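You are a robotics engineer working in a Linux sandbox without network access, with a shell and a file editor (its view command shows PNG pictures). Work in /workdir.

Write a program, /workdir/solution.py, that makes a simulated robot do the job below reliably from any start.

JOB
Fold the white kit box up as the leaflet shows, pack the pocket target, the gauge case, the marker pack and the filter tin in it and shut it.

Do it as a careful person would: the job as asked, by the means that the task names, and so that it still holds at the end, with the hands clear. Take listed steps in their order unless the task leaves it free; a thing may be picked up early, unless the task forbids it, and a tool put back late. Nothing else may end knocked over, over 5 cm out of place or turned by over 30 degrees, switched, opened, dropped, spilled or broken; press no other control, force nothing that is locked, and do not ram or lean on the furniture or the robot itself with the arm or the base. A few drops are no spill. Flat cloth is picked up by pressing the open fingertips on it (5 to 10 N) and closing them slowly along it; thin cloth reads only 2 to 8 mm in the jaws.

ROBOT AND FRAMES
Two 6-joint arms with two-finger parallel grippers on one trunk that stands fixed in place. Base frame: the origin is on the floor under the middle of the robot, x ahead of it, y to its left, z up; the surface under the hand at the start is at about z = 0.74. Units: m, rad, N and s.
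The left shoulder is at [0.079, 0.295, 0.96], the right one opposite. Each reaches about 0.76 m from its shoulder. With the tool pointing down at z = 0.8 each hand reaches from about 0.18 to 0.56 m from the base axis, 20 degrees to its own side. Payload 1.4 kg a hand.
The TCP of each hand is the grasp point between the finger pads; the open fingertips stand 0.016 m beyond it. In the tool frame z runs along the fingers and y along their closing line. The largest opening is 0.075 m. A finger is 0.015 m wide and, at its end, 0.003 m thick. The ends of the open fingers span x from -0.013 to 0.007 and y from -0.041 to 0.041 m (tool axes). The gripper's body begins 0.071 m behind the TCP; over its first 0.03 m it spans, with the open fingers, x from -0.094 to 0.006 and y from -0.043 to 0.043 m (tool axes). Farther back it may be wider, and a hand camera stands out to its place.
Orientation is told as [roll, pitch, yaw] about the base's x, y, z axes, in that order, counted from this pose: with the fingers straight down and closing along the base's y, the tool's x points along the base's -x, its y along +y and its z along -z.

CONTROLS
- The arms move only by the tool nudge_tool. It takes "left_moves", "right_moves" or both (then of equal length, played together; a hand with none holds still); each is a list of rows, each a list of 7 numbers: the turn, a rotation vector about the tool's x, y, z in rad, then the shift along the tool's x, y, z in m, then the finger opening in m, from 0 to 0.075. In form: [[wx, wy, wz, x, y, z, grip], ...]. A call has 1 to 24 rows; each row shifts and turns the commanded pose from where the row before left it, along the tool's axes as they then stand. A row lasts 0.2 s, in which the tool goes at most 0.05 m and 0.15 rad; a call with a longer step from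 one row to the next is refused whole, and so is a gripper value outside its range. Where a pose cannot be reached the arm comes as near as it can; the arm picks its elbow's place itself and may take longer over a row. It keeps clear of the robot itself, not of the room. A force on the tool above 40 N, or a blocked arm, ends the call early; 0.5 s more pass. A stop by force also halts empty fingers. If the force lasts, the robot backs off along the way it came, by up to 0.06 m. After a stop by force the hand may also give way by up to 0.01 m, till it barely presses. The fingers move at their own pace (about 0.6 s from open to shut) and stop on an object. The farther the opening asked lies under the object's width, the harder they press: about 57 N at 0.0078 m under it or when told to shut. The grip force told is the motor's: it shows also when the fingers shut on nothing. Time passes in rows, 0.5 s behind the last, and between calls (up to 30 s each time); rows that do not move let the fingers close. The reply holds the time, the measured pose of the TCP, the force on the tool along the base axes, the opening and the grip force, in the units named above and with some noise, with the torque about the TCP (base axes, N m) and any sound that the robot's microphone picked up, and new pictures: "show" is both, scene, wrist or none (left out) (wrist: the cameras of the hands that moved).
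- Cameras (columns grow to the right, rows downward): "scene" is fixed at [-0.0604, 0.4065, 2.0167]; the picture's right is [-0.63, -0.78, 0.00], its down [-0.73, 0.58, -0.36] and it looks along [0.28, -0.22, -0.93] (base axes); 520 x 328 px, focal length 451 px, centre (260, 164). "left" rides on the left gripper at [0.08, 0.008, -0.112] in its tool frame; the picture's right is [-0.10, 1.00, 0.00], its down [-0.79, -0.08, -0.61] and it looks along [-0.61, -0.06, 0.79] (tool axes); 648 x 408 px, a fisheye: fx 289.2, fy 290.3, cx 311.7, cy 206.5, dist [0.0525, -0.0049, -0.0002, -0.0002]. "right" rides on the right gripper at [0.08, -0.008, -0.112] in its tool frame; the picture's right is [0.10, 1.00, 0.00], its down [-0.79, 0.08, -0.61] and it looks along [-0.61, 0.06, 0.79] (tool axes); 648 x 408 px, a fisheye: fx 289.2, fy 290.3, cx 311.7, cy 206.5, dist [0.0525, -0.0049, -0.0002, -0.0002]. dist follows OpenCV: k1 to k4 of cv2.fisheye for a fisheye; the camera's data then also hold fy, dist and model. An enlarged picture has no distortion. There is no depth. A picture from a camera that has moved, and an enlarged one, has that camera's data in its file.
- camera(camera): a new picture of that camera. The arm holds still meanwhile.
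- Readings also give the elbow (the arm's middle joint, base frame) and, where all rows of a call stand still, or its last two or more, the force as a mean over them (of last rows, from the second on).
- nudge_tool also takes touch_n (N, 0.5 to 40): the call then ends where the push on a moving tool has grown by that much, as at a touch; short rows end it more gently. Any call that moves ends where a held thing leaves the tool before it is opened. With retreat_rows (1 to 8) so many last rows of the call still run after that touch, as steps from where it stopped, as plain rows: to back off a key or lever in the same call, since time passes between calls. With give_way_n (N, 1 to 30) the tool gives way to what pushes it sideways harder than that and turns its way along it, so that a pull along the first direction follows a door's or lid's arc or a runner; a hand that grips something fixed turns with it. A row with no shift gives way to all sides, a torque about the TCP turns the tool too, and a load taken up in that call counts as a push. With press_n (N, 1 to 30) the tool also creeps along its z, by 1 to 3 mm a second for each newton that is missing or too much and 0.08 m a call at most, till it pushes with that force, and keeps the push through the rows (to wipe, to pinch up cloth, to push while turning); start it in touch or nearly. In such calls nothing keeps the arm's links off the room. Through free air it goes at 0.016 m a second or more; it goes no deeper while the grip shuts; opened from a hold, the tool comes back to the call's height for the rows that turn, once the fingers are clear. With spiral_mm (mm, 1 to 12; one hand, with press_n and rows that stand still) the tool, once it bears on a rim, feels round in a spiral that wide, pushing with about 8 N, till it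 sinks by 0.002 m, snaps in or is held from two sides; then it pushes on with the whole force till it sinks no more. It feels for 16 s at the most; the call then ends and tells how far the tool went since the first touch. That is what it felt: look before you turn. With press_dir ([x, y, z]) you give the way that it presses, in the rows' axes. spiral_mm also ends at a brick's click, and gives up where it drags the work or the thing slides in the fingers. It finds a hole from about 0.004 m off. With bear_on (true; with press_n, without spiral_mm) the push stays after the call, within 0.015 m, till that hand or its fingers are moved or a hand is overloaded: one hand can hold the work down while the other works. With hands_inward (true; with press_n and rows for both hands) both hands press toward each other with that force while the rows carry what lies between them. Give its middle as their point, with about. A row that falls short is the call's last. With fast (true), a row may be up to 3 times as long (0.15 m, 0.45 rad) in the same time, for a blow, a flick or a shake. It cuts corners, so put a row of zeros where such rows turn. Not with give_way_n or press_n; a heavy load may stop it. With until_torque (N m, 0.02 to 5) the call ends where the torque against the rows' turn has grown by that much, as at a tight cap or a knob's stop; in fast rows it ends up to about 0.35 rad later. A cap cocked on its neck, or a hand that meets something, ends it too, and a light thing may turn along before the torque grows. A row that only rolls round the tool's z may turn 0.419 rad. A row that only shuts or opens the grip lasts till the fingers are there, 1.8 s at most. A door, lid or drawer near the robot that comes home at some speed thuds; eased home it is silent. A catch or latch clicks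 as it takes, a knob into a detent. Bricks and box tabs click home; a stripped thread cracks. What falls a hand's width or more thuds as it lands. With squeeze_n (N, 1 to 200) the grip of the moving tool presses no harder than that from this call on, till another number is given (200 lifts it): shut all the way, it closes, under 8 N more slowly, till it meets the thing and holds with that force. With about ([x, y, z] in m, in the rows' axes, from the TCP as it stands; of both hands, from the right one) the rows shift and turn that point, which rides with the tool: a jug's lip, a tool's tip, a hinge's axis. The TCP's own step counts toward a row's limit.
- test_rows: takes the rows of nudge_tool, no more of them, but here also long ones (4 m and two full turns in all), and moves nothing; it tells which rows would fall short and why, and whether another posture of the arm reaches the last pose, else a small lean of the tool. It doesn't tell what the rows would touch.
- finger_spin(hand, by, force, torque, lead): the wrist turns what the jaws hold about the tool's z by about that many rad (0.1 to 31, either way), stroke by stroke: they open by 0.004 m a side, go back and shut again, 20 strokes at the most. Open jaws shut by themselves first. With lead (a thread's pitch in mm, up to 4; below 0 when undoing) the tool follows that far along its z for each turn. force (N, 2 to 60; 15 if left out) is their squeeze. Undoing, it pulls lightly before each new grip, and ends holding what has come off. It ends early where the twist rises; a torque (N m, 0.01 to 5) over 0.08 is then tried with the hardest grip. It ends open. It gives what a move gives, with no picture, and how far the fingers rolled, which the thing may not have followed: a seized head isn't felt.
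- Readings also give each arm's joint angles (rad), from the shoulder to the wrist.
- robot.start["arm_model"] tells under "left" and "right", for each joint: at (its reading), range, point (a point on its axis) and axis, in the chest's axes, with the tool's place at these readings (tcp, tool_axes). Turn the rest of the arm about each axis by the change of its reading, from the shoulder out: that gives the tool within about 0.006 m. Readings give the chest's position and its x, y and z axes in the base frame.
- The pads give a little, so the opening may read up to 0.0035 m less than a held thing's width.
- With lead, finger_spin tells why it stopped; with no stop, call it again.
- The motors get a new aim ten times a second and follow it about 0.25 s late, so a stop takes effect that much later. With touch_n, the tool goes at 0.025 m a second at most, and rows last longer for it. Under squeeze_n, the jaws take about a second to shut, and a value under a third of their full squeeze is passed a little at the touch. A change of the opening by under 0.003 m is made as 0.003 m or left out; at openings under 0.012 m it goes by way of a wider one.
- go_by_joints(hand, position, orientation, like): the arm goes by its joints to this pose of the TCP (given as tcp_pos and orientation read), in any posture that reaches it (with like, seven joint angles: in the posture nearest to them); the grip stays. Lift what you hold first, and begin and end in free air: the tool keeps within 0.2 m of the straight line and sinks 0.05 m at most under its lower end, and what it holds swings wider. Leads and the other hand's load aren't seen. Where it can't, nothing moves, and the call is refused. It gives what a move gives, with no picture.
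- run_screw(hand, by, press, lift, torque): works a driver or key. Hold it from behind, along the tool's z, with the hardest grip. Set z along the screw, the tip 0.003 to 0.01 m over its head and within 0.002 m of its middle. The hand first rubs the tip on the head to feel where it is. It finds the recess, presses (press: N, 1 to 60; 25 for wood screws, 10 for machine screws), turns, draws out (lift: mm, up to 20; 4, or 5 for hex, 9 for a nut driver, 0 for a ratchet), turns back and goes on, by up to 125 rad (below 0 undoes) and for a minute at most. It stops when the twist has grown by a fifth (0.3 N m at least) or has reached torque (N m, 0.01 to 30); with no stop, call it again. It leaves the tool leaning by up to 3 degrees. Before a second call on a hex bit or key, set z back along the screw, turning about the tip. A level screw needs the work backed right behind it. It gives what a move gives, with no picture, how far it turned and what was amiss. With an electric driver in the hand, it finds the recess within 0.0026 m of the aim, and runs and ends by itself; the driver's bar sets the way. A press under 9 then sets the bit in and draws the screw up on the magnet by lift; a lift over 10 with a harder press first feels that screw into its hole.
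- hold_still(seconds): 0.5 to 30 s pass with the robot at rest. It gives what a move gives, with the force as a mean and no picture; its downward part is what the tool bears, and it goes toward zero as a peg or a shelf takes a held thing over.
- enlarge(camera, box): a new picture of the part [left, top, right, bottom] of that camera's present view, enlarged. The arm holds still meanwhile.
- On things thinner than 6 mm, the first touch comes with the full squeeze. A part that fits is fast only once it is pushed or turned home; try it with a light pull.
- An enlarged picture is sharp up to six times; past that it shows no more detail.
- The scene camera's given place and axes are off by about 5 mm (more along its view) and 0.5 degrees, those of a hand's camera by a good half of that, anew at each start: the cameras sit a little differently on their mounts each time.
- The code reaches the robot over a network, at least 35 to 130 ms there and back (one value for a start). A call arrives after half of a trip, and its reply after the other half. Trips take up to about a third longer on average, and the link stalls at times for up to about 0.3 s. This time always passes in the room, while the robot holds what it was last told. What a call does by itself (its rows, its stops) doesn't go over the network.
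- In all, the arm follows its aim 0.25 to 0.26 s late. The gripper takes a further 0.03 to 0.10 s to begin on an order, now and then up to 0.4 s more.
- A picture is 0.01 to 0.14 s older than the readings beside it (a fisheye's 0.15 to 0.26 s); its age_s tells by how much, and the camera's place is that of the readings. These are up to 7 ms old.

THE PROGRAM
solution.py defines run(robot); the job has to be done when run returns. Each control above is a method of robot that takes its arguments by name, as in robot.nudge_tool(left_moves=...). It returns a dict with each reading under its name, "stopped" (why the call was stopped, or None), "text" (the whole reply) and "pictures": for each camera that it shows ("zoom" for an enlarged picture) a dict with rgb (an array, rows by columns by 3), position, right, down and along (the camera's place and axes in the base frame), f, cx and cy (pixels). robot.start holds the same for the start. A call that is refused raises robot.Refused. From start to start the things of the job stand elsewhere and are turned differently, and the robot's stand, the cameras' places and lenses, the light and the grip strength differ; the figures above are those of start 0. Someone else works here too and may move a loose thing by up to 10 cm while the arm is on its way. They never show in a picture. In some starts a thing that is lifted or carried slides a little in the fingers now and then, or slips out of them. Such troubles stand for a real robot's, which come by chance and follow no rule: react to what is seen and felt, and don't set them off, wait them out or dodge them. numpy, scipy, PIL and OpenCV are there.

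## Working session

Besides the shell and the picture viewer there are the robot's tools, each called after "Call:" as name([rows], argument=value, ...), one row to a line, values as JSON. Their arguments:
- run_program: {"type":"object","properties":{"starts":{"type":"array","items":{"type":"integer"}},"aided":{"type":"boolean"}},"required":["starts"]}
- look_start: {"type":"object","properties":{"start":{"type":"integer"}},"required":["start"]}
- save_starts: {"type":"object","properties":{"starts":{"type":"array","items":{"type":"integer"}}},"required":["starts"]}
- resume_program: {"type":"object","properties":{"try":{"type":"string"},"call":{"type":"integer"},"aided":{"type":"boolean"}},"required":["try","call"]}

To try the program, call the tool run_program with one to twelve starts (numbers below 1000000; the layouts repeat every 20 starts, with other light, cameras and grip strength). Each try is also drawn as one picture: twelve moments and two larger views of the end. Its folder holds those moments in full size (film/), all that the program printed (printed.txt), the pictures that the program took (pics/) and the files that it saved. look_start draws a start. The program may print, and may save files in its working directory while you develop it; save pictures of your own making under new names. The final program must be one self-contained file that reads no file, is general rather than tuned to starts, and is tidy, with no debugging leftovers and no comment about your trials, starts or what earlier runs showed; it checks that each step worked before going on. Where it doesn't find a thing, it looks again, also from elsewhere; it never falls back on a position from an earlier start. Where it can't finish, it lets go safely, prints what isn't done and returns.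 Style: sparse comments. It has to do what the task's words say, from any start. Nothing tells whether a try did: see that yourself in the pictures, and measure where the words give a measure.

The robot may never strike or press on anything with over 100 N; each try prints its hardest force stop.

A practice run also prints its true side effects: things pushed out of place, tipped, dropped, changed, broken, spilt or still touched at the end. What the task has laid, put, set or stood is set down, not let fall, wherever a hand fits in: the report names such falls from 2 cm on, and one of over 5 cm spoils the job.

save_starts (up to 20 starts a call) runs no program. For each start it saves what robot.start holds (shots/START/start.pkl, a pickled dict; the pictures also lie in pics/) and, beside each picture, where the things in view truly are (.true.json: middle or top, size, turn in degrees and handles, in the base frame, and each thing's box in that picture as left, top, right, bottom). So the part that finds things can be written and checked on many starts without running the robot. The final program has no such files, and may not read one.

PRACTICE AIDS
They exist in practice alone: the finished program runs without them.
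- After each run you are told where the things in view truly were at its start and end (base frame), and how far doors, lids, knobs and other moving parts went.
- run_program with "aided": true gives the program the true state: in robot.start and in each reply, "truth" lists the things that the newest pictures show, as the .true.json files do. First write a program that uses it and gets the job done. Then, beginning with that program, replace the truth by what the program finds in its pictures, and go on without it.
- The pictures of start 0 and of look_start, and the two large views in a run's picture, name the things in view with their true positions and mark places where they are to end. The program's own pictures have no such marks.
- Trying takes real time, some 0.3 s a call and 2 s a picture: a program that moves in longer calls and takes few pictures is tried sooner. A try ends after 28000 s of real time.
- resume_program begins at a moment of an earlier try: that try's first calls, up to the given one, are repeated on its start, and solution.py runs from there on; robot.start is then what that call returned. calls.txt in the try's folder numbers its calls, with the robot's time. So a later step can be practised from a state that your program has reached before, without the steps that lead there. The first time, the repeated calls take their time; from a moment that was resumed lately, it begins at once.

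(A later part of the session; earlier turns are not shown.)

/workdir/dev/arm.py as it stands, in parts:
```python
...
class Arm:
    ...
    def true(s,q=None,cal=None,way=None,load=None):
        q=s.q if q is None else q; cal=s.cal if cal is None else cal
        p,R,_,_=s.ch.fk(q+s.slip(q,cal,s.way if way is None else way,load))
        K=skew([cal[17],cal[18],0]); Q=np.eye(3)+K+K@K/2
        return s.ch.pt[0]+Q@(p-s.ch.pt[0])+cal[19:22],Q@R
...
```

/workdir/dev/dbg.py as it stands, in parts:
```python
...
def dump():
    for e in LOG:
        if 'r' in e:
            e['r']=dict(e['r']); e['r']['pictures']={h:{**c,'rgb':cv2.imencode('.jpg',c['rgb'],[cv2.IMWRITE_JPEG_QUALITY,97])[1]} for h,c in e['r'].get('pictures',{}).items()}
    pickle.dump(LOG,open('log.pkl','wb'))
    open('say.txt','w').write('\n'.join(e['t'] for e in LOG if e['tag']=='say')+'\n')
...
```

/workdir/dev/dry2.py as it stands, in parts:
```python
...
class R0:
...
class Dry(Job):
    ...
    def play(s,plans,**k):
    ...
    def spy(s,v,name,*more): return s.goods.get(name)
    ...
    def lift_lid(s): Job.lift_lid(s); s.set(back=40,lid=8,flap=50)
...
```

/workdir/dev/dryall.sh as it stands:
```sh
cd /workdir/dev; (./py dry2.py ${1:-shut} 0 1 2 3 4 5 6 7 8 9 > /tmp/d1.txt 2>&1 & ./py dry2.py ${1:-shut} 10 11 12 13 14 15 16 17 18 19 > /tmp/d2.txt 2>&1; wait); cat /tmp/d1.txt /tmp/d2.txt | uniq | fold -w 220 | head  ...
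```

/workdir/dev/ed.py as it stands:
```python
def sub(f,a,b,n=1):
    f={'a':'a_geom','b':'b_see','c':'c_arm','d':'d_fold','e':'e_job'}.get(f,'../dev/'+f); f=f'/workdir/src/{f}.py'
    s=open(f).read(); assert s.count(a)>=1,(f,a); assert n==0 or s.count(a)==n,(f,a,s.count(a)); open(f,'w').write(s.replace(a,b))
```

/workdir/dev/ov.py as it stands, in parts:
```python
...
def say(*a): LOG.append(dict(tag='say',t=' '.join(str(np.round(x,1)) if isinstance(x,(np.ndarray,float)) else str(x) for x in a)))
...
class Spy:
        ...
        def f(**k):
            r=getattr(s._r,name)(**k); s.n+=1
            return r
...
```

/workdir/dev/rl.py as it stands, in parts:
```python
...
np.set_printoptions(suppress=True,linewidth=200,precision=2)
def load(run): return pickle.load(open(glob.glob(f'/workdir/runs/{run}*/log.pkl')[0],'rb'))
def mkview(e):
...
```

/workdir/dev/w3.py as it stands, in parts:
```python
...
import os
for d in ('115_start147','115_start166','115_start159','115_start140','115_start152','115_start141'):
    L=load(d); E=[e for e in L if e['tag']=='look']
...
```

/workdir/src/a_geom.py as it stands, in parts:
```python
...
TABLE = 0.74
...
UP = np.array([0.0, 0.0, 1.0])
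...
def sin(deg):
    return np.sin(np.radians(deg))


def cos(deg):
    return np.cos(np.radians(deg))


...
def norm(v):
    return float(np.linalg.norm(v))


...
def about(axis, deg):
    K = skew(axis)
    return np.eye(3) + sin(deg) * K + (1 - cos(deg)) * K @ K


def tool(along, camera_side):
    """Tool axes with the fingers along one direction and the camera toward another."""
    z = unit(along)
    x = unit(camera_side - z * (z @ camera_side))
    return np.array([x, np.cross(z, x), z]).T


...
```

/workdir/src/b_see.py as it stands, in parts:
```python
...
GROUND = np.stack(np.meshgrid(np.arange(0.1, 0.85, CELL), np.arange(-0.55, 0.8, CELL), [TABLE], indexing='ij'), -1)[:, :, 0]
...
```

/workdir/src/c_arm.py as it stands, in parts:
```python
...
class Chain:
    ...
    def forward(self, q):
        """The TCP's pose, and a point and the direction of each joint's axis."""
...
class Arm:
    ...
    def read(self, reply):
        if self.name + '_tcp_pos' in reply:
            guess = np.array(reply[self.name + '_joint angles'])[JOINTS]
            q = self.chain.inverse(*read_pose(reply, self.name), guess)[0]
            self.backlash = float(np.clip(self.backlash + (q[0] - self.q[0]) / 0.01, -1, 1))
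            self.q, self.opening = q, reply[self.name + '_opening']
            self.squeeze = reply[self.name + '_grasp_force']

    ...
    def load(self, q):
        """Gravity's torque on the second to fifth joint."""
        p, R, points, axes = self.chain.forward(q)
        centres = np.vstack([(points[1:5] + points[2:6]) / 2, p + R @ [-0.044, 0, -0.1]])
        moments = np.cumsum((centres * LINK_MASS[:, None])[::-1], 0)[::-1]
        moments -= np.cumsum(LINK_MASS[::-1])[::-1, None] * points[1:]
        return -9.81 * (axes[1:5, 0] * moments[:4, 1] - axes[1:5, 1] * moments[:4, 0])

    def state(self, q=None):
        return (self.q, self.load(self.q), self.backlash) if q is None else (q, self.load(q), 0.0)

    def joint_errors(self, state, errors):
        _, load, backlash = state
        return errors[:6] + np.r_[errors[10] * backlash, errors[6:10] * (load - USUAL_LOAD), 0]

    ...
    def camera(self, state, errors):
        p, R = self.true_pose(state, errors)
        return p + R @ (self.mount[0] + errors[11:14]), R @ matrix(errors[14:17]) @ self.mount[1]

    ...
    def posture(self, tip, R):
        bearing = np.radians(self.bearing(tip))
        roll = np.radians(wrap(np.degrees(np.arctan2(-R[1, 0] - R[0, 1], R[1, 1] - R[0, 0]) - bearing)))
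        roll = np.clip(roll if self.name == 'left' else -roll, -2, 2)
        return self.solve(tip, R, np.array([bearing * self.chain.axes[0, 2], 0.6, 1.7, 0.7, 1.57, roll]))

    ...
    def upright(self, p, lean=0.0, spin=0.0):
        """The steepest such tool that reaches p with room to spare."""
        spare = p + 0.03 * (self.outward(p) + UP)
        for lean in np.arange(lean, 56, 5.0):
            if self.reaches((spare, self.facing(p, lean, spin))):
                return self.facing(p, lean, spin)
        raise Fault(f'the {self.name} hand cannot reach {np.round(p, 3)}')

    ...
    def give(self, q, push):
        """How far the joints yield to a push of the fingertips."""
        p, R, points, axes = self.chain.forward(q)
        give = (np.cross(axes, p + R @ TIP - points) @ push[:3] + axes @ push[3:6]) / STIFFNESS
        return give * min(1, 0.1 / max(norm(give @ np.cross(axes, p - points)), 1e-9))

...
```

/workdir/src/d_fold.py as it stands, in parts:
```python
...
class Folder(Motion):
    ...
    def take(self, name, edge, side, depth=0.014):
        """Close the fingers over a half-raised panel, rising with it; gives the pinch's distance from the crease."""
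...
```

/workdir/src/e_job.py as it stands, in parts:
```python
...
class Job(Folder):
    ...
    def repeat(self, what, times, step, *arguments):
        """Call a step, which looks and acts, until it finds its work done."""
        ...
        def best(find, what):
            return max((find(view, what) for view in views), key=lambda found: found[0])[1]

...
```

```bash
cd /workdir/dev; cat dry2.py; cat py; python3 - <<'E'
import pickle,numpy as np
np.set_printoptions(suppress=True,precision=3,linewidth=160)
import glob
s=pickle.load(open(glob.glob('/workdir/shots/19/start.pkl')[0],'rb'))
m=s['arm_model']['left']
for k,v in m.items(): print(k,np.array(v))
E
```

```text
# dry run: perfect arms, scripted card; finds reach faults
import os,sys,glob,pickle,json,traceback
for f in sorted(glob.glob('/workdir/src/*.py')): exec(compile(open(f).read(),f,'exec'))
np.set_printoptions(suppress=True,precision=3)
TRAY=[(.345,-.122),(.395,-.122),(.495,-.172),(.445,-.224),(.445,-.222),(.445,-.172),(.495,-.222),(.395,-.122),(.395,-.172),(.395,-.222),(.445,-.322),(.445,-.272),(.345,-.272),(.395,-.272),(.395,-.272),(.445,-.272),(.395,-.272),(.395,-.322),(.345,-.222),(.345,-.322)]
class R0:
    Refused=KeyError
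class Dry(Job):
    n=0; pics=0; w=0
    def call(s,control,**k):
        s.n+=1; s.pics+='show' in k; s.reply=dict(stopped=None,text='',time_s=s.n,pictures={}); return s.reply
    def play(s,plans,**k):
        Job.play(s,plans,**k)
        for a in plans:
            a.q=a.goal; a.opening=max(a.grip,.002 if a is s.left else s.w)
            for q,g,F in plans[a]:
                p,R=a.true_pose(a.state(q),a.errors); p=p+R@TIP
                for m in (0,):
                    body=p-R[:,2]*.1
                    if body[2]<.95 and body[0]-.043*abs(R[0,1])+min(0,F[2])*MM*.7<STAND_FRONT-.003: s.note('BODY',a.name,np.round(p,3)); break
    def swing(s,arm,*a,**k):
        q0=arm.goal; Job.swing(s,arm,*a,**k); q1=arm.goal
        C=np.concatenate([s.box.rim()[0]]+[t+FACES[n]@R[:,:2].T for n,(R,t) in s.box.frames.items()]); ds=[]
        for f in np.linspace(0,1,15):
            p,R=arm.true_pose(arm.state(q0+f*(q1-q0)),arm.errors); g=arm.grip/2
            H=np.array([(x,y,z) for x,y,z in [(0,g,.014),(0,-g,.014),(0,g,-.02),(0,-g,-.02),(0,g,-.05),(0,-g,-.05)]+[(x,y,-.075) for x in(-.094,-.05,.006) for y in(-.043,0,.043)]+[(.08,0,-.1),(.1,0,-.11)]])@R.T+p
            ds.append(np.linalg.norm(H[:,None]-C,axis=-1).min())
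        if min(ds)<float(os.environ.get('CLR',.02)): s.note('NEAR',arm.name,np.round(np.array(ds)[[0,np.argmin(ds),-1]]*1e3))
    def note(s,*a):
        w='.'.join(f.name for f in traceback.extract_stack()[3:-2] if f.name not in('repeat','line','play','<module>','go'))
        if (a[0],w) not in s.noted: s.noted.add((a[0],w)); print('   ',*a,w)
    def recover(s,f):
        print('    FAULT',f,[x.name for x in traceback.extract_tb(f.__traceback__)][1:4],np.round(s.box.pose,3)); s.faults+=1
        if s.faults>1: raise Unfinished('faults')
        Job.recover(s,f)
    def view(s,arm,tip=None,R=None,grip=OPEN):
        if tip is not None: s.swing(arm,tip,R,grip=grip,rest=1,show='wrist')
    def views(s,*a,**k):
        v=Job.views(s,*a,**k)
        if len(v)<2: s.note('VIEWS',len(v))
        return v
    def estimate(s,*a,**k): return s.box
    def find(s,arm,places,seen): s.view(arm,np.r_[places[0],.96],arm.upright(np.r_[places[0],.96])); return [0]
    def learn(s,view,shots,spans): shots.append(0); return True
    def map_table(s,v):
        x,y=GROUND[...,0],GROUND[...,1]; t=s.tray
        free=~((abs(x-t[0])<.115)&(abs(y-t[1])<.085))&~((x>t[0]+.175-.122*(y-t[1]-.51))&(y>t[1]+.1)&(y<t[1]+.515))
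        s.table_edge=t[0]-.19; s.room=(distance_transform_edt(free)-distance_transform_edt(~free))*CELL
    def spy(s,v,name,*more): return s.goods.get(name)
    def plan_pick(s,g): r=Job.plan_pick(s,g); s.w=r[2]; s.note('lean',g.name[:4],round(np.degrees(np.arccos(-r[0][1][2,2])))) if os.environ.get('V') else 0; s.noted.clear(); return r
    def set(s,**k): s.box=s.box.bent(**k)
    def jog(s,d=.006,a=1.5): s.box=s.box.moved(s.box.pose+s.rng.normal(size=3)*[d,d,a])
    def lever(s,n,*a): Job.lever(s,n,*a); s.set(**{'inner' if n=='roll' else n:14}); s.jog(.003)
    def flatten(s,n,e,*a):
        Job.flatten(s,n,e,*a); s.set(**{n:78}); s.box=s.box.moved(s.box.pose-s.box.crease(n,e).out*.03*('side' in n)); s.jog()
    def crush(s,n,*a): Job.crush(s,n,*a); s.set(**{n:92,'fear'+n[-1]:-38,'bear'+n[-1]:-38} if 'side' in n else {n:96})
    def carry(s,*a): Job.carry(s,*a); s.jog(.003,1)
    def swing_ear(s,n,*a): Job.swing_ear(s,n,*a); s.set(**{n:88})
    def raise_front(s,*a): Job.raise_front(s,*a); s.set(front=48,top=20,inner=35)
    def seat_tabs(s,*a): Job.seat_tabs(s,*a); s.set(front=90,top=82,inner=98); s.heard='click click'
    def overfold(s,n,*a): Job.overfold(s,n,*a); s.set(**{n:66})
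    def lift_lid(s): Job.lift_lid(s); s.set(back=40,lid=8,flap=50)
    def tuck_flap(s): Job.tuck_flap(s); s.set(back=88,lid=94,flap=85)
def go(n,upto):
    r=R0(); r.start=pickle.load(open(f'/workdir/shots/{n}/start.pkl','rb')); s=Dry(r); s.rng=np.random.default_rng(n); s.noted=set(); s.faults=0
    T={}
    for f in glob.glob(f'/workdir/shots/{n}/**/*.true.json',recursive=True):
        t=json.load(open(f)); T.update({x['name']:x for x in (t if isinstance(t,list) else t['things'])})
    b=T['white kit box']; s.box=Box([*b['centre'][:2],b['yaw']]); s.tray=np.r_[TRAY[n],.744]
    s.goods={k:Good(k,s.tray+[x*.052,y*.038,0],0) for k,(x,y) in zip(GOODS,((-1,1),(-1,-1),(1,1),(1,-1)))}
    for a in s.arms: a.errors[:6]=s.rng.normal(size=6)*[.01,.02,.02,.04,.04,.04]
    print(n,end=' ')
    try:
        for st in Job.STEPS:
            getattr(s,st.__name__)()
            if st.__name__ in('sides','turn_round'): pass
            if st.__name__==upto: break
        print('ok',s.n,s.pics,end='; ')
    except (Fault,Unfinished) as e: print('    FAILED',repr(e),[x.name for x in traceback.extract_tb(e.__traceback__)][1:5])
if __name__=='__main__':
    for n in sys.argv[2:]: go(int(n),sys.argv[1])
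#!/bin/bash
cd /workdir/dev; PYTHONPATH=/workdir/dev:$PYTHONPATH exec python3 "$@"
at [0.85  0.45  0.    1.371 1.308 1.578 0.844]
range [[-2.583  3.019]
 [-1.536  2.059]
 [ 0.     0.   ]
 [ 0.035  3.054]
 [-1.536  1.536]
 [ 0.035  3.107]
 [-2.059  2.059]]
point [[ 0.06   0.3   -0.041]
 [ 0.073  0.285  0.   ]
 [ 0.073  0.285  0.   ]
 [ 0.149  0.199  0.238]
 [ 0.316  0.009  0.235]
 [ 0.342 -0.021  0.162]
 [ 0.317  0.008  0.126]]
axis [[ 0.     0.    -1.   ]
 [ 0.751  0.66   0.   ]
 [ 0.     0.     0.   ]
 [ 0.751  0.66   0.   ]
 [ 0.751  0.66   0.   ]
 [ 0.66  -0.751  0.013]
 [-0.014  0.005  1.   ]]
slides [False False False False False False False]
tcp [ 0.275  0.008 -0.006]
tool_axes [[-1.     0.006 -0.014]
 [ 0.006  1.    -0.005]
 [ 0.014 -0.005 -1.   ]]
```

```bash
cd /workdir/dev; cat > w7.py <<'E'
import sys; sys.argv=['x']
exec(open('dry2.py').read().replace("if __name__=='__main__':","if 0:"))
def hull(a,q):
    st=a.state(q); qq=q+a.joint_errors(st,a.errors); p,R,P,A=a.chain.forward(qq)
    H=np.array([(x,y,-.075) for x in(-.094,.006) for y in(-.043,.043)]+[(.08,0,-.11)])@R.T+p
    return P,A,H
r=R0(); r.start=pickle.load(open('/workdir/shots/19/start.pkl','rb')); s=Dry(r); a=s.left
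for tip,lean in (((.377,.507,.80),25),((.374,.497,.808),25),((.374,.497,.76),25),((.374,.497,.80),15),((.374,.497,.80),5)):
    R=tool(np.array([0,-sin(lean),-cos(lean)]),np.array([-1.,0,0])); q,m=a.posture(np.array(tip),R); P,A,H=hull(a,q)
    print(tip,lean,q,m); print(P[2:].tolist().__repr__()[:0],np.round(P[2:],3).tolist(),np.round(A[3:5],2).tolist(),H[:,1].max())
for tip,R in ((np.array([.4,.55,.95]),None),(np.array([.25,.5,.97]),0),(np.array([.3,.52,1.0]),0)):
    R=a.upright(tip,10*(tip[0]>.3)); q,m=a.posture(tip,R); P,A,H=hull(a,q); print(tip,np.round(P[2:],3).tolist(),H[:,1].max())
E
./py w7.py
```

```text
(0.377, 0.507, 0.8) 25 [-0.665  0.972  1.137  1.313  1.232 -0.714] 2.7080967762343026e-06
 [[0.247, 0.447, 1.109], [0.437, 0.596, 1.035], [0.451, 0.607, 0.953], [0.421, 0.568, 0.932]] [[-0.62, 0.79, 0.0], [0.76, 0.59, -0.28]] 0.5837097857147875
(0.374, 0.497, 0.808) 25 [-0.652  0.921  1.201  1.296  1.228 -0.7  ] 1.5049224057140143e-06
 [[0.243, 0.44, 1.12], [0.434, 0.586, 1.043], [0.448, 0.596, 0.961], [0.418, 0.558, 0.94]] [[-0.61, 0.79, 0.0], [0.76, 0.58, -0.27]] 0.5737103684375521
(0.374, 0.497, 0.76) 25 [-0.652  1.     1.252  1.165  1.228 -0.7  ] 1.6715229090195912e-05
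 [[0.253, 0.447, 1.103], [0.434, 0.585, 0.995], [0.448, 0.596, 0.913], [0.418, 0.558, 0.892]] [[-0.61, 0.79, 0.0], [0.76, 0.58, -0.27]] 0.573702654917887
(0.374, 0.497, 0.8) 15 [-0.598  0.805  1.393  1.093  1.355 -0.614] 2.4588213397864227e-06
 [[0.234, 0.418, 1.143], [0.427, 0.55, 1.048], [0.45, 0.566, 0.969], [0.418, 0.535, 0.94]] [[-0.56, 0.83, 0.0], [0.82, 0.56, -0.15]] 0.5616462222661027
(0.374, 0.497, 0.8) 5 [-0.536  0.705  1.545  0.936  1.496 -0.538] 2.399733645182601e-05
 [[0.224, 0.398, 1.161], [0.421, 0.514, 1.054], [0.452, 0.533, 0.978], [0.418, 0.51, 0.945]] [[-0.51, 0.86, 0.0], [0.86, 0.51, -0.04]] 0.5476058210896924
[0.4  0.55 0.95] [[0.178, 0.387, 1.192], [0.381, 0.536, 1.207], [0.427, 0.57, 1.146], [0.404, 0.553, 1.102]] 0.6247364078878218
[0.25 0.5  0.97] [[0.107, 0.349, 1.22], [0.28, 0.532, 1.225], [0.307, 0.56, 1.151], [0.28, 0.532, 1.115]] 0.5977661328862568
[0.3  0.52 1.  ] [[0.116, 0.351, 1.218], [0.299, 0.519, 1.258], [0.337, 0.554, 1.192], [0.313, 0.532, 1.151]] 0.60376992295422
```

```bash
cd /workdir/dev; cat > /tmp/e2.py <<'E'
from ed import sub
sub('dry2',"""        s.table_edge=t[0]-.19;""","""        s.wall=t[1]+.968; free&=y<s.wall
        s.table_edge=t[0]-.19;""")
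sub('dry2',"""                for m in (0,):""","""                if a is s.left:
                    _,Q,P,A=a.chain.forward(q+a.joint_errors(a.state(q),a.errors)+a.give(q,F)*0); H=np.array([(x,y,-.075-.0143) for x in(-.094,.006) for y in(-.043,.043)]+[(.1,0,-.125)])@R.T+p
                    ymax=max(P[3:,1].max()+.04,P[3,1]+.05,H[:,1].max()); w='.'.join(f.name for f in traceback.extract_stack()[3:-1] if f.name not in('repeat','line','play','<module>','go','pinch','swing'))
                    s.__dict__.setdefault('Y',{})[w]=max(s.__dict__.get('Y',{}).get(w,0),ymax)
                for m in (0,):""")
sub('dry2',"""        print('ok',s.n,s.pics,end='; ')""","""        print('ok',s.n,s.pics,end='; ')
        for w,v in s.Y.items():
            if s.wall-v<float(os.environ.get('WALL',.015)): print('\\n    WALL',w,round((s.wall-v)*1e3),end='')""")
E
PYTHONPATH=. python3 /tmp/e2.py; WALL=0.07 ./py dry2.py shut 19 10 17
```

```text
19 ok 533 151; 
    WALL get_bearings.view 21
    WALL front.take -25
    WALL front.roll_in 33
    WALL back.hold.make_room.park 49
    WALL back.lift_lid.lift_lid 54
    WALL back.park 49
    WALL lid.lower_lid 64
    WALL lid.park 49
    WALL park 4910 ok 533 151; 
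    WALL get_bearings.view 21
    WALL bring_near.look.views.views.view 63
    WALL front.take -5
    WALL front.roll_in 56
    WALL back.hold.make_room.park 42
    WALL back.lift_lid.lift_lid 48
    WALL back.park 42
    WALL lid.lower_lid 59
    WALL lid.park 42
    WALL park 4217 ok 533 151; 
    WALL get_bearings.view 21
    WALL front.take -11
    WALL front.roll_in 50
    WALL back.hold.make_room.park 49
    WALL back.lift_lid.lift_lid 54
    WALL back.park 49
    WALL lid.lower_lid 64
    WALL lid.park 49
    WALL park 49
```

```bash
cd /workdir/dev; for r in 115_start152 117_start192; do echo == $r; grep -B7 -A14 "forearm" ../runs/$r/say.txt | grep -v view.swing | cut -c1-210; done; grep -h "forearm" ../runs/1*/say.txt | grep -v FAULT | cut -c1-70; python3 - <<'E'
import json,glob
for n in (12,19,18,0):
    T={}
    for f in glob.glob(f'/workdir/shots/{n}/**/*.true.json',recursive=True):
        t=json.load(open(f)); T.update({x['name']:x for x in (t if isinstance(t,list) else t['things'])})
    print(n,{k:v for k,v in T.get('kit box leaflet',{}).items() if k!='box'})
E
```

```text
== 115_start152
  233 pinch.lever L[88 231 85] e[-1 -0 -2] F[-0 -0 1] w[0 0 -0] o60.5/0   
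look 236 lid_creases.tuck [387 80 -0] wingR=19 0.8s ERR [-1 -0 -1] front+4 top-6 inner+7
  237 take.swing   
  238 take.swing L[120 231 54] e[3 1 -2] F[-0 1 -4] w[0 0 0] o46.1/0   
  239 pinch.take L[119 233 45] e[-0 1 0] F[0 0 0] w[-0 -0 0] o46.1/0   !! stopped in row 3 (left hand): the arm was blocked (forearm on something outside); the commanded pose is now the measured one
FAULT 239 lid_creases stopped in row 3 (left hand): the arm was blocked (forearm on something outside); the commanded pose is now the measured one ['tuck', 'pinch', 'take', 'line']
  240 release.set_grip L[119 233 45] e[-0 1 -0] F[-0 -0 0] w[-0 -0 0] o65.9/0   
  241 release.rise L[101 232 120] e[1 1 -2] F[-0 0 -0] w[-0 0 0] o65.9/0   
look 245 lid_creases.tuck [388 80 -0]  0.7s ERR [-0 -0 -1] front+4 top-6 inner+7
  246 take.swing   
  247 take.swing L[116 231 52] e[-1 1 -3] F[-0 -0 1] w[0 0 0] o46.1/0   
  248 pinch.take L[126 230 26] e[18 -0 18] F[-1 1 -5] w[-0 -4 0] o46.1/0   
  249 pinch.take L[128 227 23] e[17 -3 17] F[-1 1 -5] w[-1 -4 0] o17.9/0   
  250 pinch.take L[90 229 20] e[3 -1 -6] F[-0 -0 1] w[-1 -1 0] o0.0/39 wingR=15  
  251 take.let_go L[89 231 24] e[2 1 -2] F[-1 -0 3] w[-0 -1 0] o49.8/0   
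  252 take.let_go L[88 233 77] e[1 3 0] F[0 -1 1] w[-0 0 0] o49.8/0   
== 117_start192
look 305 lid_creases.tuck [386 78 2] wingR=20 0.5s ERR [0 -0 0] front+3 top-5 inner+5
  306 take.swing   
  307 take.swing L[118 232 55] e[-3 2 -1] F[0 -0 0] w[0 1 0] o43.7/0   
  308 pinch.take L[128 229 31] e[18 -1 21] F[-1 1 -4] w[-0 -4 0] o43.7/0   
  309 pinch.take L[131 228 28] e[0 1 0] F[0 0 0] w[-0 -0 0] o20.3/0   !! stopped in row 4 (left hand): the arm was blocked (forearm on something outside); the commanded pose is now the measured one
FAULT 309 lid_creases stopped in row 4 (left hand): the arm was blocked (forearm on something outside); the commanded pose is now the measured one ['tuck', 'pinch', 'take', 'line']
  310 release.set_grip L[131 228 28] e[-0 1 0] F[0 0 -1] w[0 0 0] o40.3/0   
  311 release.rise L[112 231 118] e[-1 1 -4] F[-0 -0 1] w[0 0 -0] o40.3/0   
look 315 lid_creases.tuck [386 78 2]  0.8s ERR [-0 -0 -0] front+3 top-5 inner+5 sideL+3
  316 take.swing   
  317 take.swing L[119 231 52] e[-1 1 -3] F[0 -0 -0] w[0 1 -0] o43.0/0   
  318 pinch.take L[121 229 23] e[12 -1 14] F[-1 1 -4] w[-0 -3 -0] o43.0/0   
  319 pinch.take L[125 227 20] e[14 -3 14] F[-1 1 -5] w[-1 -3 0] o15.4/0   
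  320 pinch.take L[91 229 19] e[4 -1 -8] F[-0 -0 0] w[-1 -1 0] o0.0/35 wingR=15  
  321 take.let_go L[88 231 23] e[1 1 -4] F[-1 -0 2] w[-0 -0 0] o50.4/0   
  322 take.let_go L[87 231 76] e[-0 1 -1] F[-0 -0 1] w[0 -0 1] o50.4/0   
  239 pinch.take L[119 233 45] e[-0 1 0] F[0 0 0] w[-0 -0 0] o46.1/0  
  309 pinch.take L[131 228 28] e[0 1 0] F[0 0 0] w[-0 -0 0] o20.3/0   
  391 back.lift_lid L[-1 64 233] e[0 1 0] F[0 0 0] w[-0 0 0] o2.0/59 B
  403 back.lift_lid L[0 62 234] e[0 1 0] F[0 0 0] w[-0 -0 0] o2.0/55 B
  240 pinch.take L[13 -175 68] e[-0 0 0] F[0 0 0] w[-0 -0 -0] o36.0/0 
12 {}
19 {}
18 {}
0 {}
```

```bash
cd /workdir/dev; grep -h -B6 -A8 "lift_lid.*!!" ../runs/118_start122/say.txt ../runs/118_start125/say.txt| grep -v view.swing | cut -c1-330; grep -c "lift_lid.*!!" ../runs/1[01]*/say.txt | grep -v ":0"; ls ../runs/117_start192/film
```

```text
  384 press.swing R[-1 -2 91] e[-1 -2 -2] F[-0 -0 1] w[-0 0 -0] o0.0/45   
  385 hold.press R[-5 -3 3] e[-5 -3 -2] F[0 -0 -10] w[-0 1 -0] o0.0/45   
  386 lift_lid.swing   
  387 lift_lid.swing L[0 328 77] e[0 2 -0] F[1 -0 -2] w[-0 0 0] o35.0/0   
  388 back.lift_lid L[-2 304 25] e[-2 -0 -2] F[-0 0 1] w[-0 0 -0] o12.1/0   
  389 back.lift_lid L[-1 303 26] e[-1 -1 -1] F[-1 0 1] w[-0 0 -0] o2.0/59 flap=73  
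  391 back.lift_lid L[-1 64 233] e[0 1 0] F[0 0 0] w[-0 0 0] o2.0/59 BOX[398 44 2] flap=34 bearL=90 lid=6  !! stopped in row 3 (right hand): the force on the tool passed its limit at 40 N (the readings are from after the stop) (forearm on the other arm); the c
FAULT 391 back_wall stopped in row 3 (right hand): the force on the tool passed its limit at 40 N (the readings are from after the stop) (forearm on the other arm); the commanded pose is now the measured one ['back', 'lift_lid', 'line', 'line']
  392 release.set_grip L[-1 71 236] e[-0 7 3] F[-0 -1 -1] w[2 -0 0] o22.0/0 R[-4 -2 3] e[-4 -2 -2] F[0 -1 -9] w[0 1 -0] o0.0/0 BOX[398 32 2] back=23 lid=-1  
  393 release.rise L[-47 66 274] e[0 -2 -1] F[-1 1 -0] w[-1 -1 -0] o22.0/0 R[-5 -2 3] e[-5 -2 -2] F[0 -1 -8] w[0 1 -0] o0.0/0   
  394 park.swing   
  395 park.swing L[-86 460 258] e[1 -0 -2] F[-0 -0 1] w[0 0 -0] o22.0/0 R[-5 -2 3] e[-5 -2 -3] F[-0 -1 -8] w[0 1 -0] o0.0/0   
  396 release.rise R[-3 -2 6] e[2 1 3] F[0 0 -6] w[0 -0 -0] o0.0/0   
  397 release.rise R[-43 -41 117] e[-3 -4 -5] F[1 1 -1] w[-1 1 -0] o0.0/0   
  398 park.swing   
--
  396 press.swing R[1 0 93] e[1 0 -0] F[-0 -0 -0] w[0 -0 -0] o0.0/42   
  397 hold.press R[-4 -2 3] e[-4 -2 -3] F[0 -0 -9] w[-1 1 0] o0.0/42   
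  398 lift_lid.swing   
  399 lift_lid.swing L[-0 325 78] e[-0 1 -1] F[-0 0 0] w[0 -0 -0] o34.8/0   
  400 back.lift_lid L[0 305 28] e[0 1 -0] F[-1 0 2] w[0 -0 0] o11.6/0   
  401 back.lift_lid L[0 304 27] e[0 0 -1] F[-1 0 2] w[0 0 0] o2.0/54 flap=75  
  403 back.lift_lid L[0 62 234] e[0 1 0] F[0 0 0] w[-0 -0 0] o2.0/55 BOX[397 71 2] flap=29 back=87  !! stopped in row 2 (right hand): the force on the tool passed its limit at 40 N (the readings are from after the stop) (forearm on the other arm); the c
FAULT 403 back_wall stopped in row 2 (right hand): the force on the tool passed its limit at 40 N (the readings are from after the stop) (forearm on the other arm); the commanded pose is now the measured one ['back', 'lift_lid', 'line', 'line']
  404 release.set_grip L[-0 68 238] e[-0 7 4] F[0 -1 -2] w[2 -0 0] o21.8/0 R[-3 -0 3] e[-3 -0 -3] F[-0 -1 -8] w[0 0 0] o0.0/0 BOX[396 68 2] back=23  
  405 release.rise L[-18 51 276] e[2 -1 -0] F[0 1 -1] w[-0 -1 0] o22.0/0 R[-3 -0 3] e[-3 -0 -3] F[-0 -1 -8] w[0 0 0] o0.0/0   
  406 park.swing   
  407 park.swing L[-82 455 259] e[0 -0 -1] F[-0 -0 0] w[-0 0 -0] o22.0/0 R[-3 -0 3] e[-3 -0 -3] F[-0 -1 -7] w[0 0 0] o0.0/0   
  408 release.rise R[-2 0 5] e[1 1 2] F[0 -0 -5] w[0 -0 0] o0.0/0   
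  409 release.rise R[-40 -41 117] e[-2 -4 -5] F[1 1 -1] w[-1 1 0] o0.0/0   
  410 park.swing   
../runs/107_start101/say.txt:1
../runs/118_start122/say.txt:1
../runs/118_start125/say.txt:1
00_0s.png
01_46s.png
02_83s.png
03_139s.png
04_224s.png
05_321s.png
06_501s.png
07_655s.png
08_810s.png
09_1002s.png
10_1174s.png
11_1415s.png
```

View /workdir/runs/117_start192/film.png

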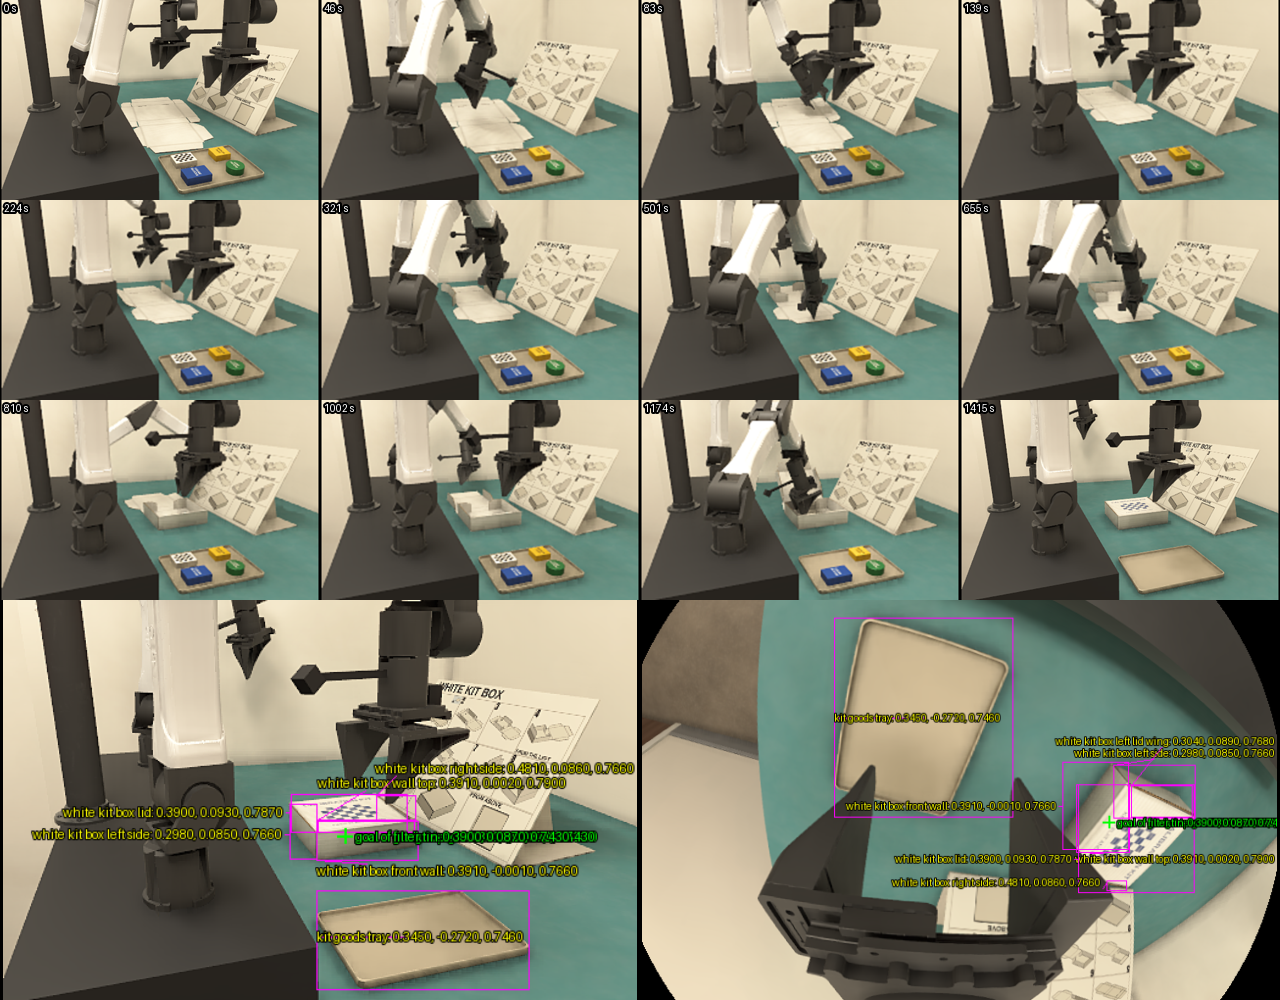

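```bash
cd /workdir/dev; cat > /tmp/e3.py <<'E'
from ed import sub
sub('dry2',"""class Dry(Job):
""","""def balls(a,q):
    p,R,P,A=a.chain.forward(q+a.joint_errors(a.state(q),a.errors)); L=lambda u,v,r,n=6:[(*(u+f*(v-u)),r) for f in np.linspace(0,1,n)]; T=lambda *v:p+R@v
    return np.array(L(P[1],P[2],.04)+L(P[2],P[3],.036,10)+L(P[3]-A[3]*.02,P[3]+A[3]*.02,.036,2)+L(P[3],P[4],.036,3)+L(P[4],P[5],.034,3)+L(P[5],T(0,0,-.09),.033,3)
        +L(T(0,0,-.12),T(.1,0,-.115),.018,4)+L(T(-.03,-.035,-.08),T(-.03,.035,-.08),.018,3)+L(T(-.08,-.03,-.075),T(-.08,.03,-.075),.014,3)+L(T(-.02,0,-.05),T(0,0,0),.012,3))
PART=['upper']*6+['fore']*10+['j4']*2+['j45']*3+['j56']*3+['hand']*3+['cam']*4+['body']*6+['fing']*3
def apart(A,B):
    D=np.linalg.norm(A[:,None,:3]-B[:,:3],axis=-1)-A[:,None,3]-B[:,3]; i,j=np.unravel_index(D.argmin(),D.shape); return D.min(),PART[i],PART[j]
def leaflet(t):
    R=about(UP,-4); c=np.r_[t[:2]+[.324,.267],.873]
    return c+np.array([(u*.115,v*.21,u*.131) for u in np.linspace(-1,1,25) for v in np.linspace(-1,1,31)])@R.T
class Dry(Job):
""")
sub('dry2',"""        Job.play(s,plans,**k)
""","""        Job.play(s,plans,**k)
        w='.'.join(f.name for f in traceback.extract_stack()[3:-1] if f.name not in('repeat','line','play','<module>','go','pinch','swing','views','view','look')); D=s.__dict__.setdefault('D',{})
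        for i in range(max(map(len,plans.values()))):
            B=[balls(a,plans[a][min(i,len(plans[a])-1)][0] if a in plans else a.goal) for a in s.arms]
            D['ARMS '+w]=min(D.get('ARMS '+w,(9,)),apart(*B))
            if not hasattr(s,'LF'): s.LF=np.c_[leaflet(s.tray),np.zeros(775)]
            for a,b in zip(s.arms,B):
                if a in plans:
                    d=(np.linalg.norm(b[:,None,:3]-s.LF[:,:3],axis=-1).min(1)-b[:,3]); D['LEAF '+w]=min(D.get('LEAF '+w,(9,)),(d.min(),a.name,PART[d.argmin()]))
""")
sub('dry2',"""        for w,v in s.Y.items():""","""        for w,v in s.D.items():
            if v[0]<float(os.environ.get('GAP',.015)): print('\\n   ',w,round(v[0]*1e3),*v[1:],end='')
        for w,v in s.Y.items():""")
E
PYTHONPATH=. python3 /tmp/e3.py; grep -h -o "kit box leaflet[^;]*" -r ../runs/*/ --include=*.txt | head; python3 - <<'E'
import json,glob
for n in range(20):
    for f in glob.glob(f'/workdir/shots/{n}/**/*.true.json',recursive=True):
        t=json.load(open(f))
        for x in (t if isinstance(t,list) else t['things']):
            if 'leaf' in x['name']: print(n,{k:v for k,v in x.items() if k!='box'})
E
GAP=0.04 ./py dry2.py shut 12 2
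```

```text
12 ok 518 145; 
    ARMS back.lift_lid.lift_lid -2 body fore
    WALL front.take -52 ok 532 151; 
    ARMS back.lift_lid.lift_lid -2 hand j4
```

```bash
cd /workdir/dev; cat > w8.py <<'E'
from rl import *
ims=[]
for d in ('117_start192','118_start139','118_start138','115_start140','118_start133','118_start122'):
    L=pickle.load(open('/workdir/runs/'+d+'/log.pkl','rb')); m=[e for e in L if e['tag']=='map'][-1]; room=m['room']
    im=np.repeat(((room>0)*200).astype('u1')[...,None],3,2); im=cv2.resize(im,None,fx=2,fy=2,interpolation=0)[::-1,::-1].copy()
    P=lambda x,y:(int(im.shape[1]-(y+.55)/.0025),int(im.shape[0]-(x-.1)/.0025))
    for x in np.arange(.2,.81,.1):
        for y in np.arange(-.5,.8,.1): cv2.circle(im,P(x,y),2 if abs(y)>.01 else 4,(0,0,255),-1)
    cv2.putText(im,d,(5,20),0,.6,(255,0,0),2); ims.append(im)
cv2.imwrite('/tmp/v2.png',np.vstack([np.hstack(ims[i:i+2]) for i in (0,2,4)]))
E
python3 w8.py; grep "^look" ../runs/117_start192/say.txt | cut -c1-60 | sed -n '8,22p'
```

```text
look 116 sides.side [390 382 179] sideR=83 1.7s ERR [3 -2 -0
look 128 sides.side [390 382 178] sideR=91 fearR=-26 bearR=-
look 134 ears.ear [390 382 179]  1.4s ERR [3 -2 -0] 
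look 147 ears.ear [390 381 179] fearL=88 0.8s ERR [4 -2 0] 
look 160 ears.ear [390 381 178] fearR=89 1.2s ERR [4 -2 -0] 
look 163 ears.ear [390 381 179]  0.8s ERR [4 -2 0] 
look 176 ears.ear [390 382 179] bearR=89 1.1s ERR [4 -2 0] 
look 189 ears.ear [390 382 179] bearL=89 1.3s ERR [3 -2 0] 
look 192 front_wall.front [390 382 179]  3.5s ERR [4 -1 0] 
look 204 front_wall.front [390 383 179] inner=9 9.2s ERR [4 
look 216 front_wall.front [390 383 179] top=4 inner=11 4.5s 
look 232 front_wall.front [391 383 179] front=46 top=7 inner
look 257 front_wall.front [391 383 179] front=90 top=64 inne
look 264 turn_round.place [390 383 179]  1.0s ERR [3 -1 0] t
look 278 turn_round.place [391 80 -0]  0.8s ERR [0 -2 -1] to
```

View /tmp/v2.png

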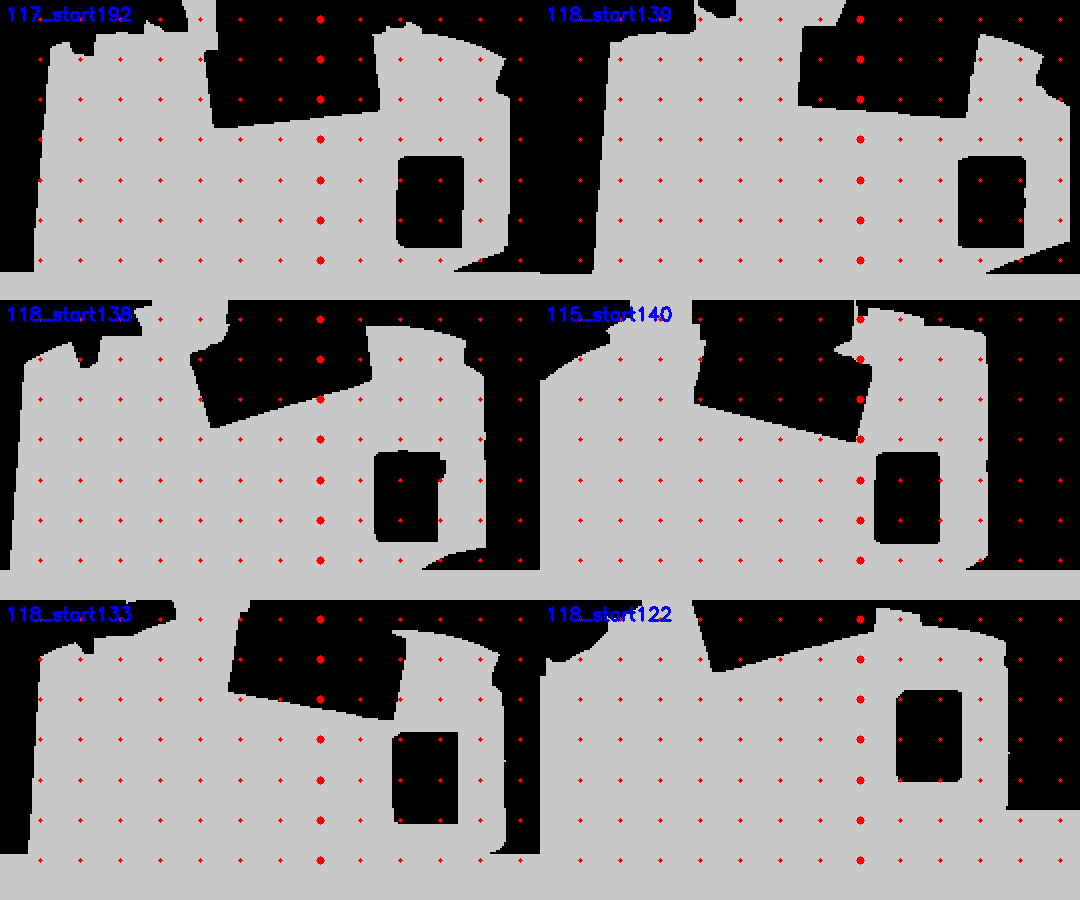

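```bash
cd /workdir/dev; cat > w9.py <<'E'
from rl import *
out={}
for d in sorted(glob.glob('/workdir/runs/11[578]_*')):
    n=int(d.split('start')[-1])%20; L=pickle.load(open(d+'/log.pkl','rb')); room=[e for e in L if e['tag']=='map'][-1]['room']; x,y=GROUND[:,0,0],GROUND[0,:,1]
    edge=float(open(d+'/say.txt').read().split('edge ')[1].split()[0])/1e3
    wall=y[(room[(x>.3)&(x<.5)]>0).mean(0)>.5].max()
    blk=(room<0)&(x[:,None]>.47)&(y[None]>-.32)&(y[None]<.55); k,lab,st,_=cv2.connectedComponentsWithStats((blk&(x[:,None]<.76)).astype('u1')); c=lab==1+st[1:,4].argmax()
    js=np.flatnonzero(c.any(0)); fx=np.array([x[c[:,j].argmax()] for j in js]); best=None
    for a in np.arange(-25,25.1,1):
        u=fx*cos(a)+y[js]*sin(a); m=np.abs(u-np.percentile(u,20))<.007
        if best is None or m.sum()>best[0]: best=m.sum(),a,np.percentile(u,20),m
    _,a,u,m=best; v=-fx[m]*sin(a)+y[js][m]*cos(a); out[n]=dict(room=room,edge=edge,wall=wall,leaf=(a,u,v.max()))
    print(n,round(wall,3),a,round(u,3),np.round([v.min(),v.max(),v.max()-v.min()],3))
pickle.dump(out,open('maps.pkl','wb'))
E
python3 w9.py | sort -n | uniq -w3
```

```text
0 0.795 -14.0 0.473 [0.13 0.54 0.41]
1 0.795 -4.0 0.558 [0.11 0.53 0.42]
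2 0.795 -3.0 0.476 [-0.23 -0.07  0.16]
3 0.76 2.0 0.605 [-0.19  0.23  0.41]
4 0.76 -18.0 0.63 [0.08 0.48 0.41]
5 0.795 -5.0 0.639 [0.   0.41 0.41]
6 0.76 -3.0 0.479 [-0.28 -0.12  0.16]
7 0.795 8.0 0.676 [-0.13  0.29  0.41]
8 0.795 -15.0 0.626 [0.04 0.46 0.41]
9 0.755 3.0 0.592 [-0.05  0.36  0.42]
10 0.66 -13.0 0.627 [-0.09  0.33  0.41]
11 0.715 0.0 0.615 [-0.18  0.23  0.41]
12 0.695 6.0 0.551 [-0.21  0.2   0.41]
13 0.71 -10.0 0.569 [-0.09  0.32  0.41]
14 0.715 4.0 0.59 [-0.12  0.29  0.42]
15 0.715 0.0 0.665 [-0.2   0.22  0.41]
16 0.71 -6.0 0.61 [-0.01  0.41  0.42]
17 0.66 -2.0 0.623 [-0.18  0.24  0.41]
18 0.755 16.0 0.581 [-0.3   0.11  0.42]
19 0.645 -5.0 0.569 [-0.22  0.2   0.42]
```

```bash
cd /workdir/dev; cat > /tmp/e4.py <<'E'
from ed import sub
s=open('dry2.py').read()
a=s.index("def leaflet(t):"); b=s.index("class Dry(Job):")
s=s[:a]+"""MAPS=pickle.load(open('/workdir/dev/maps.pkl','rb'))
def leaflet(n):
    a,u,v=MAPS[n]['leaf'] if n not in(2,6) else (0,.68,.3)
    return np.array([(u+.5*h,v-w,TABLE+.866*h) for h in np.linspace(0,.3,25) for w in np.linspace(0,.42,31)])@about(UP,a).T
"""+s[b:]
a=s.index("        x,y=GROUND[...,0],GROUND[...,1]; t=s.tray"); b=s.index("    def spy(")
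s=s[:a]+"        m=MAPS[s.layout]; s.wall,s.table_edge,s.room=m['wall'],m['edge'],m['room']\n"+s[b:]
s=s.replace("leaflet(s.tray)","leaflet(s.layout)").replace("s.noted=set(); s.faults=0","s.noted=set(); s.faults=0; s.layout=n; s.leans=[]")
s=s.replace("    def set(s,**k):","""    def take(s,n,*a):
        s.tk=n; return Job.take(s,n,*a)
    def set(s,**k):""").replace("""        q0=arm.goal; Job.swing""","""        if getattr(s,'tk',0): s.leans.append(f'{s.tk}{np.degrees(np.arccos(-a[1][2,2])):.0f}'); s.tk=0
        q0=arm.goal; Job.swing""").replace("print('ok',s.n,s.pics,end='; ')","print('ok',s.n,*s.leans,end=';')").replace("    except (Fault,Unfinished) as e: print('    FAILED'","        print()\n    except (Fault,Unfinished) as e: print('    FAILED'")
open('dry2.py','w').write(s)
E
PYTHONPATH=. python3 /tmp/e4.py; sed -i 's/head -30/head -${N:-30}/' dryall.sh; time N=120 GAP=0.025 bash dryall.sh
```

```text
0 ok 532 sideL16 sideR10 roll19 wingR13 wingL7 flap25;
    ARMS back.lift_lid.lift_lid -2 body fore
1 ok 517 sideL7 sideR7 roll25 wingR7 wingL16 flap25;
    ARMS back.lift_lid.lift_lid -2 body fore
2 ok 532 sideR25 sideL4 roll22 wingR7 wingL10 flap25;
    ARMS back.lift_lid.lift_lid -2 hand j4
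3 ok 532 sideR25 sideL7 roll25 wingR13 wingL4 flap25;
    ARMS back.lift_lid.lift_lid -2 body fore
4 ok 517 sideR25 sideL10 roll25 wingR10 wingL16 flap25;
    ARMS back.lift_lid.lift_lid -2 body fore
5 ok 532 sideR25 sideL10 roll25 wingR13 wingL10 flap25;
    ARMS back.lift_lid.lift_lid -2 body fore
6 ok 532 sideR25 sideL7 roll25 wingR10 wingL10 flap25;
    ARMS back.lift_lid.lift_lid -2 body fore
7 ok 532 sideL10 sideR7 roll25 wingR10 wingL4 flap25;
    ARMS back.lift_lid.lift_lid -2 body fore
8 ok 532 sideL7 sideR7 roll25 wingR7 wingL10 flap25;
    ARMS back.lift_lid.lift_lid -2 body fore
9 ok 517 sideL4 sideR7 roll25 wingR13 wingL7 flap25;
    ARMS back.lift_lid.lift_lid -2 body fore
10 ok 533 sideR25 sideL10 roll25 wingR10 wingL19 flap25;
    ARMS back.lift_lid.lift_lid -2 body fore
    WALL front.take.take 9
11 ok 517 sideL1 sideR7 roll25 wingR10 wingL16 flap25;
    ARMS back.lift_lid.lift_lid -2 hand j4
12 ok 518 sideL13 sideR7 roll22 wingR4 wingL25 flap25;
    LEAF tuck.take.take 13 left body
    LEAF tuck.crush.crush 11 left body
    ARMS back.lift_lid.lift_lid -2 body fore
    WALL front.take.take -8
13 ok 517 sideL4 sideR10 roll25 wingR10 wingL16 flap25;
    ARMS back.lift_lid.lift_lid -2 body fore
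14 ok 517 sideL1 sideR4 roll25 wingR7 wingL4 flap25;
    ARMS back.lift_lid.lift_lid -3 hand j4
15 ok 532 sideR25 sideL10 roll25 wingR7 wingL16 flap25;
    ARMS back.lift_lid.lift_lid -2 body fore
16 ok 532 sideR25 sideL10 roll25 wingR10 wingL10 flap25;
    ARMS back.lift_lid.lift_lid -2 body fore
17 ok 533 sideL7 sideR7 roll25 wingR7 wingL16 flap25;
    ARMS back.lift_lid.lift_lid -2 body fore
    WALL front.take.take 3
18 ok 531 sideL13 sideR7 roll16 wingR10 wingL16 flap25;
    LEAF tuck.take.take 14 left body
    LEAF tuck.crush.crush 15 left body
    ARMS back.lift_lid.lift_lid -2 body fore
19 ok 533 sideR16 sideL10 roll25 wingR10 wingL4 flap25;
    ARMS back.lift_lid.lift_lid -2 body fore
    WALL front.take.take -5
real	3m14.097s
user	5m24.587s
sys	0m56.319s
```

```bash
cd /workdir; cat > solution.py <<'E'
import numpy as np
def run(robot):
    s=robot.start
    print({k:v for k,v in s.items() if k.startswith('left')})
    print(s['text'][:900])
    robot.go_by_joints(hand='right',position=[0.22,-0.42,0.95],orientation=[0,0,-0.6])
    r=robot.camera(camera='scene')
    robot.enlarge(camera='scene',box=[200,20,460,184])
    robot.camera(camera='left')
E
```

```text
(no output)
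```

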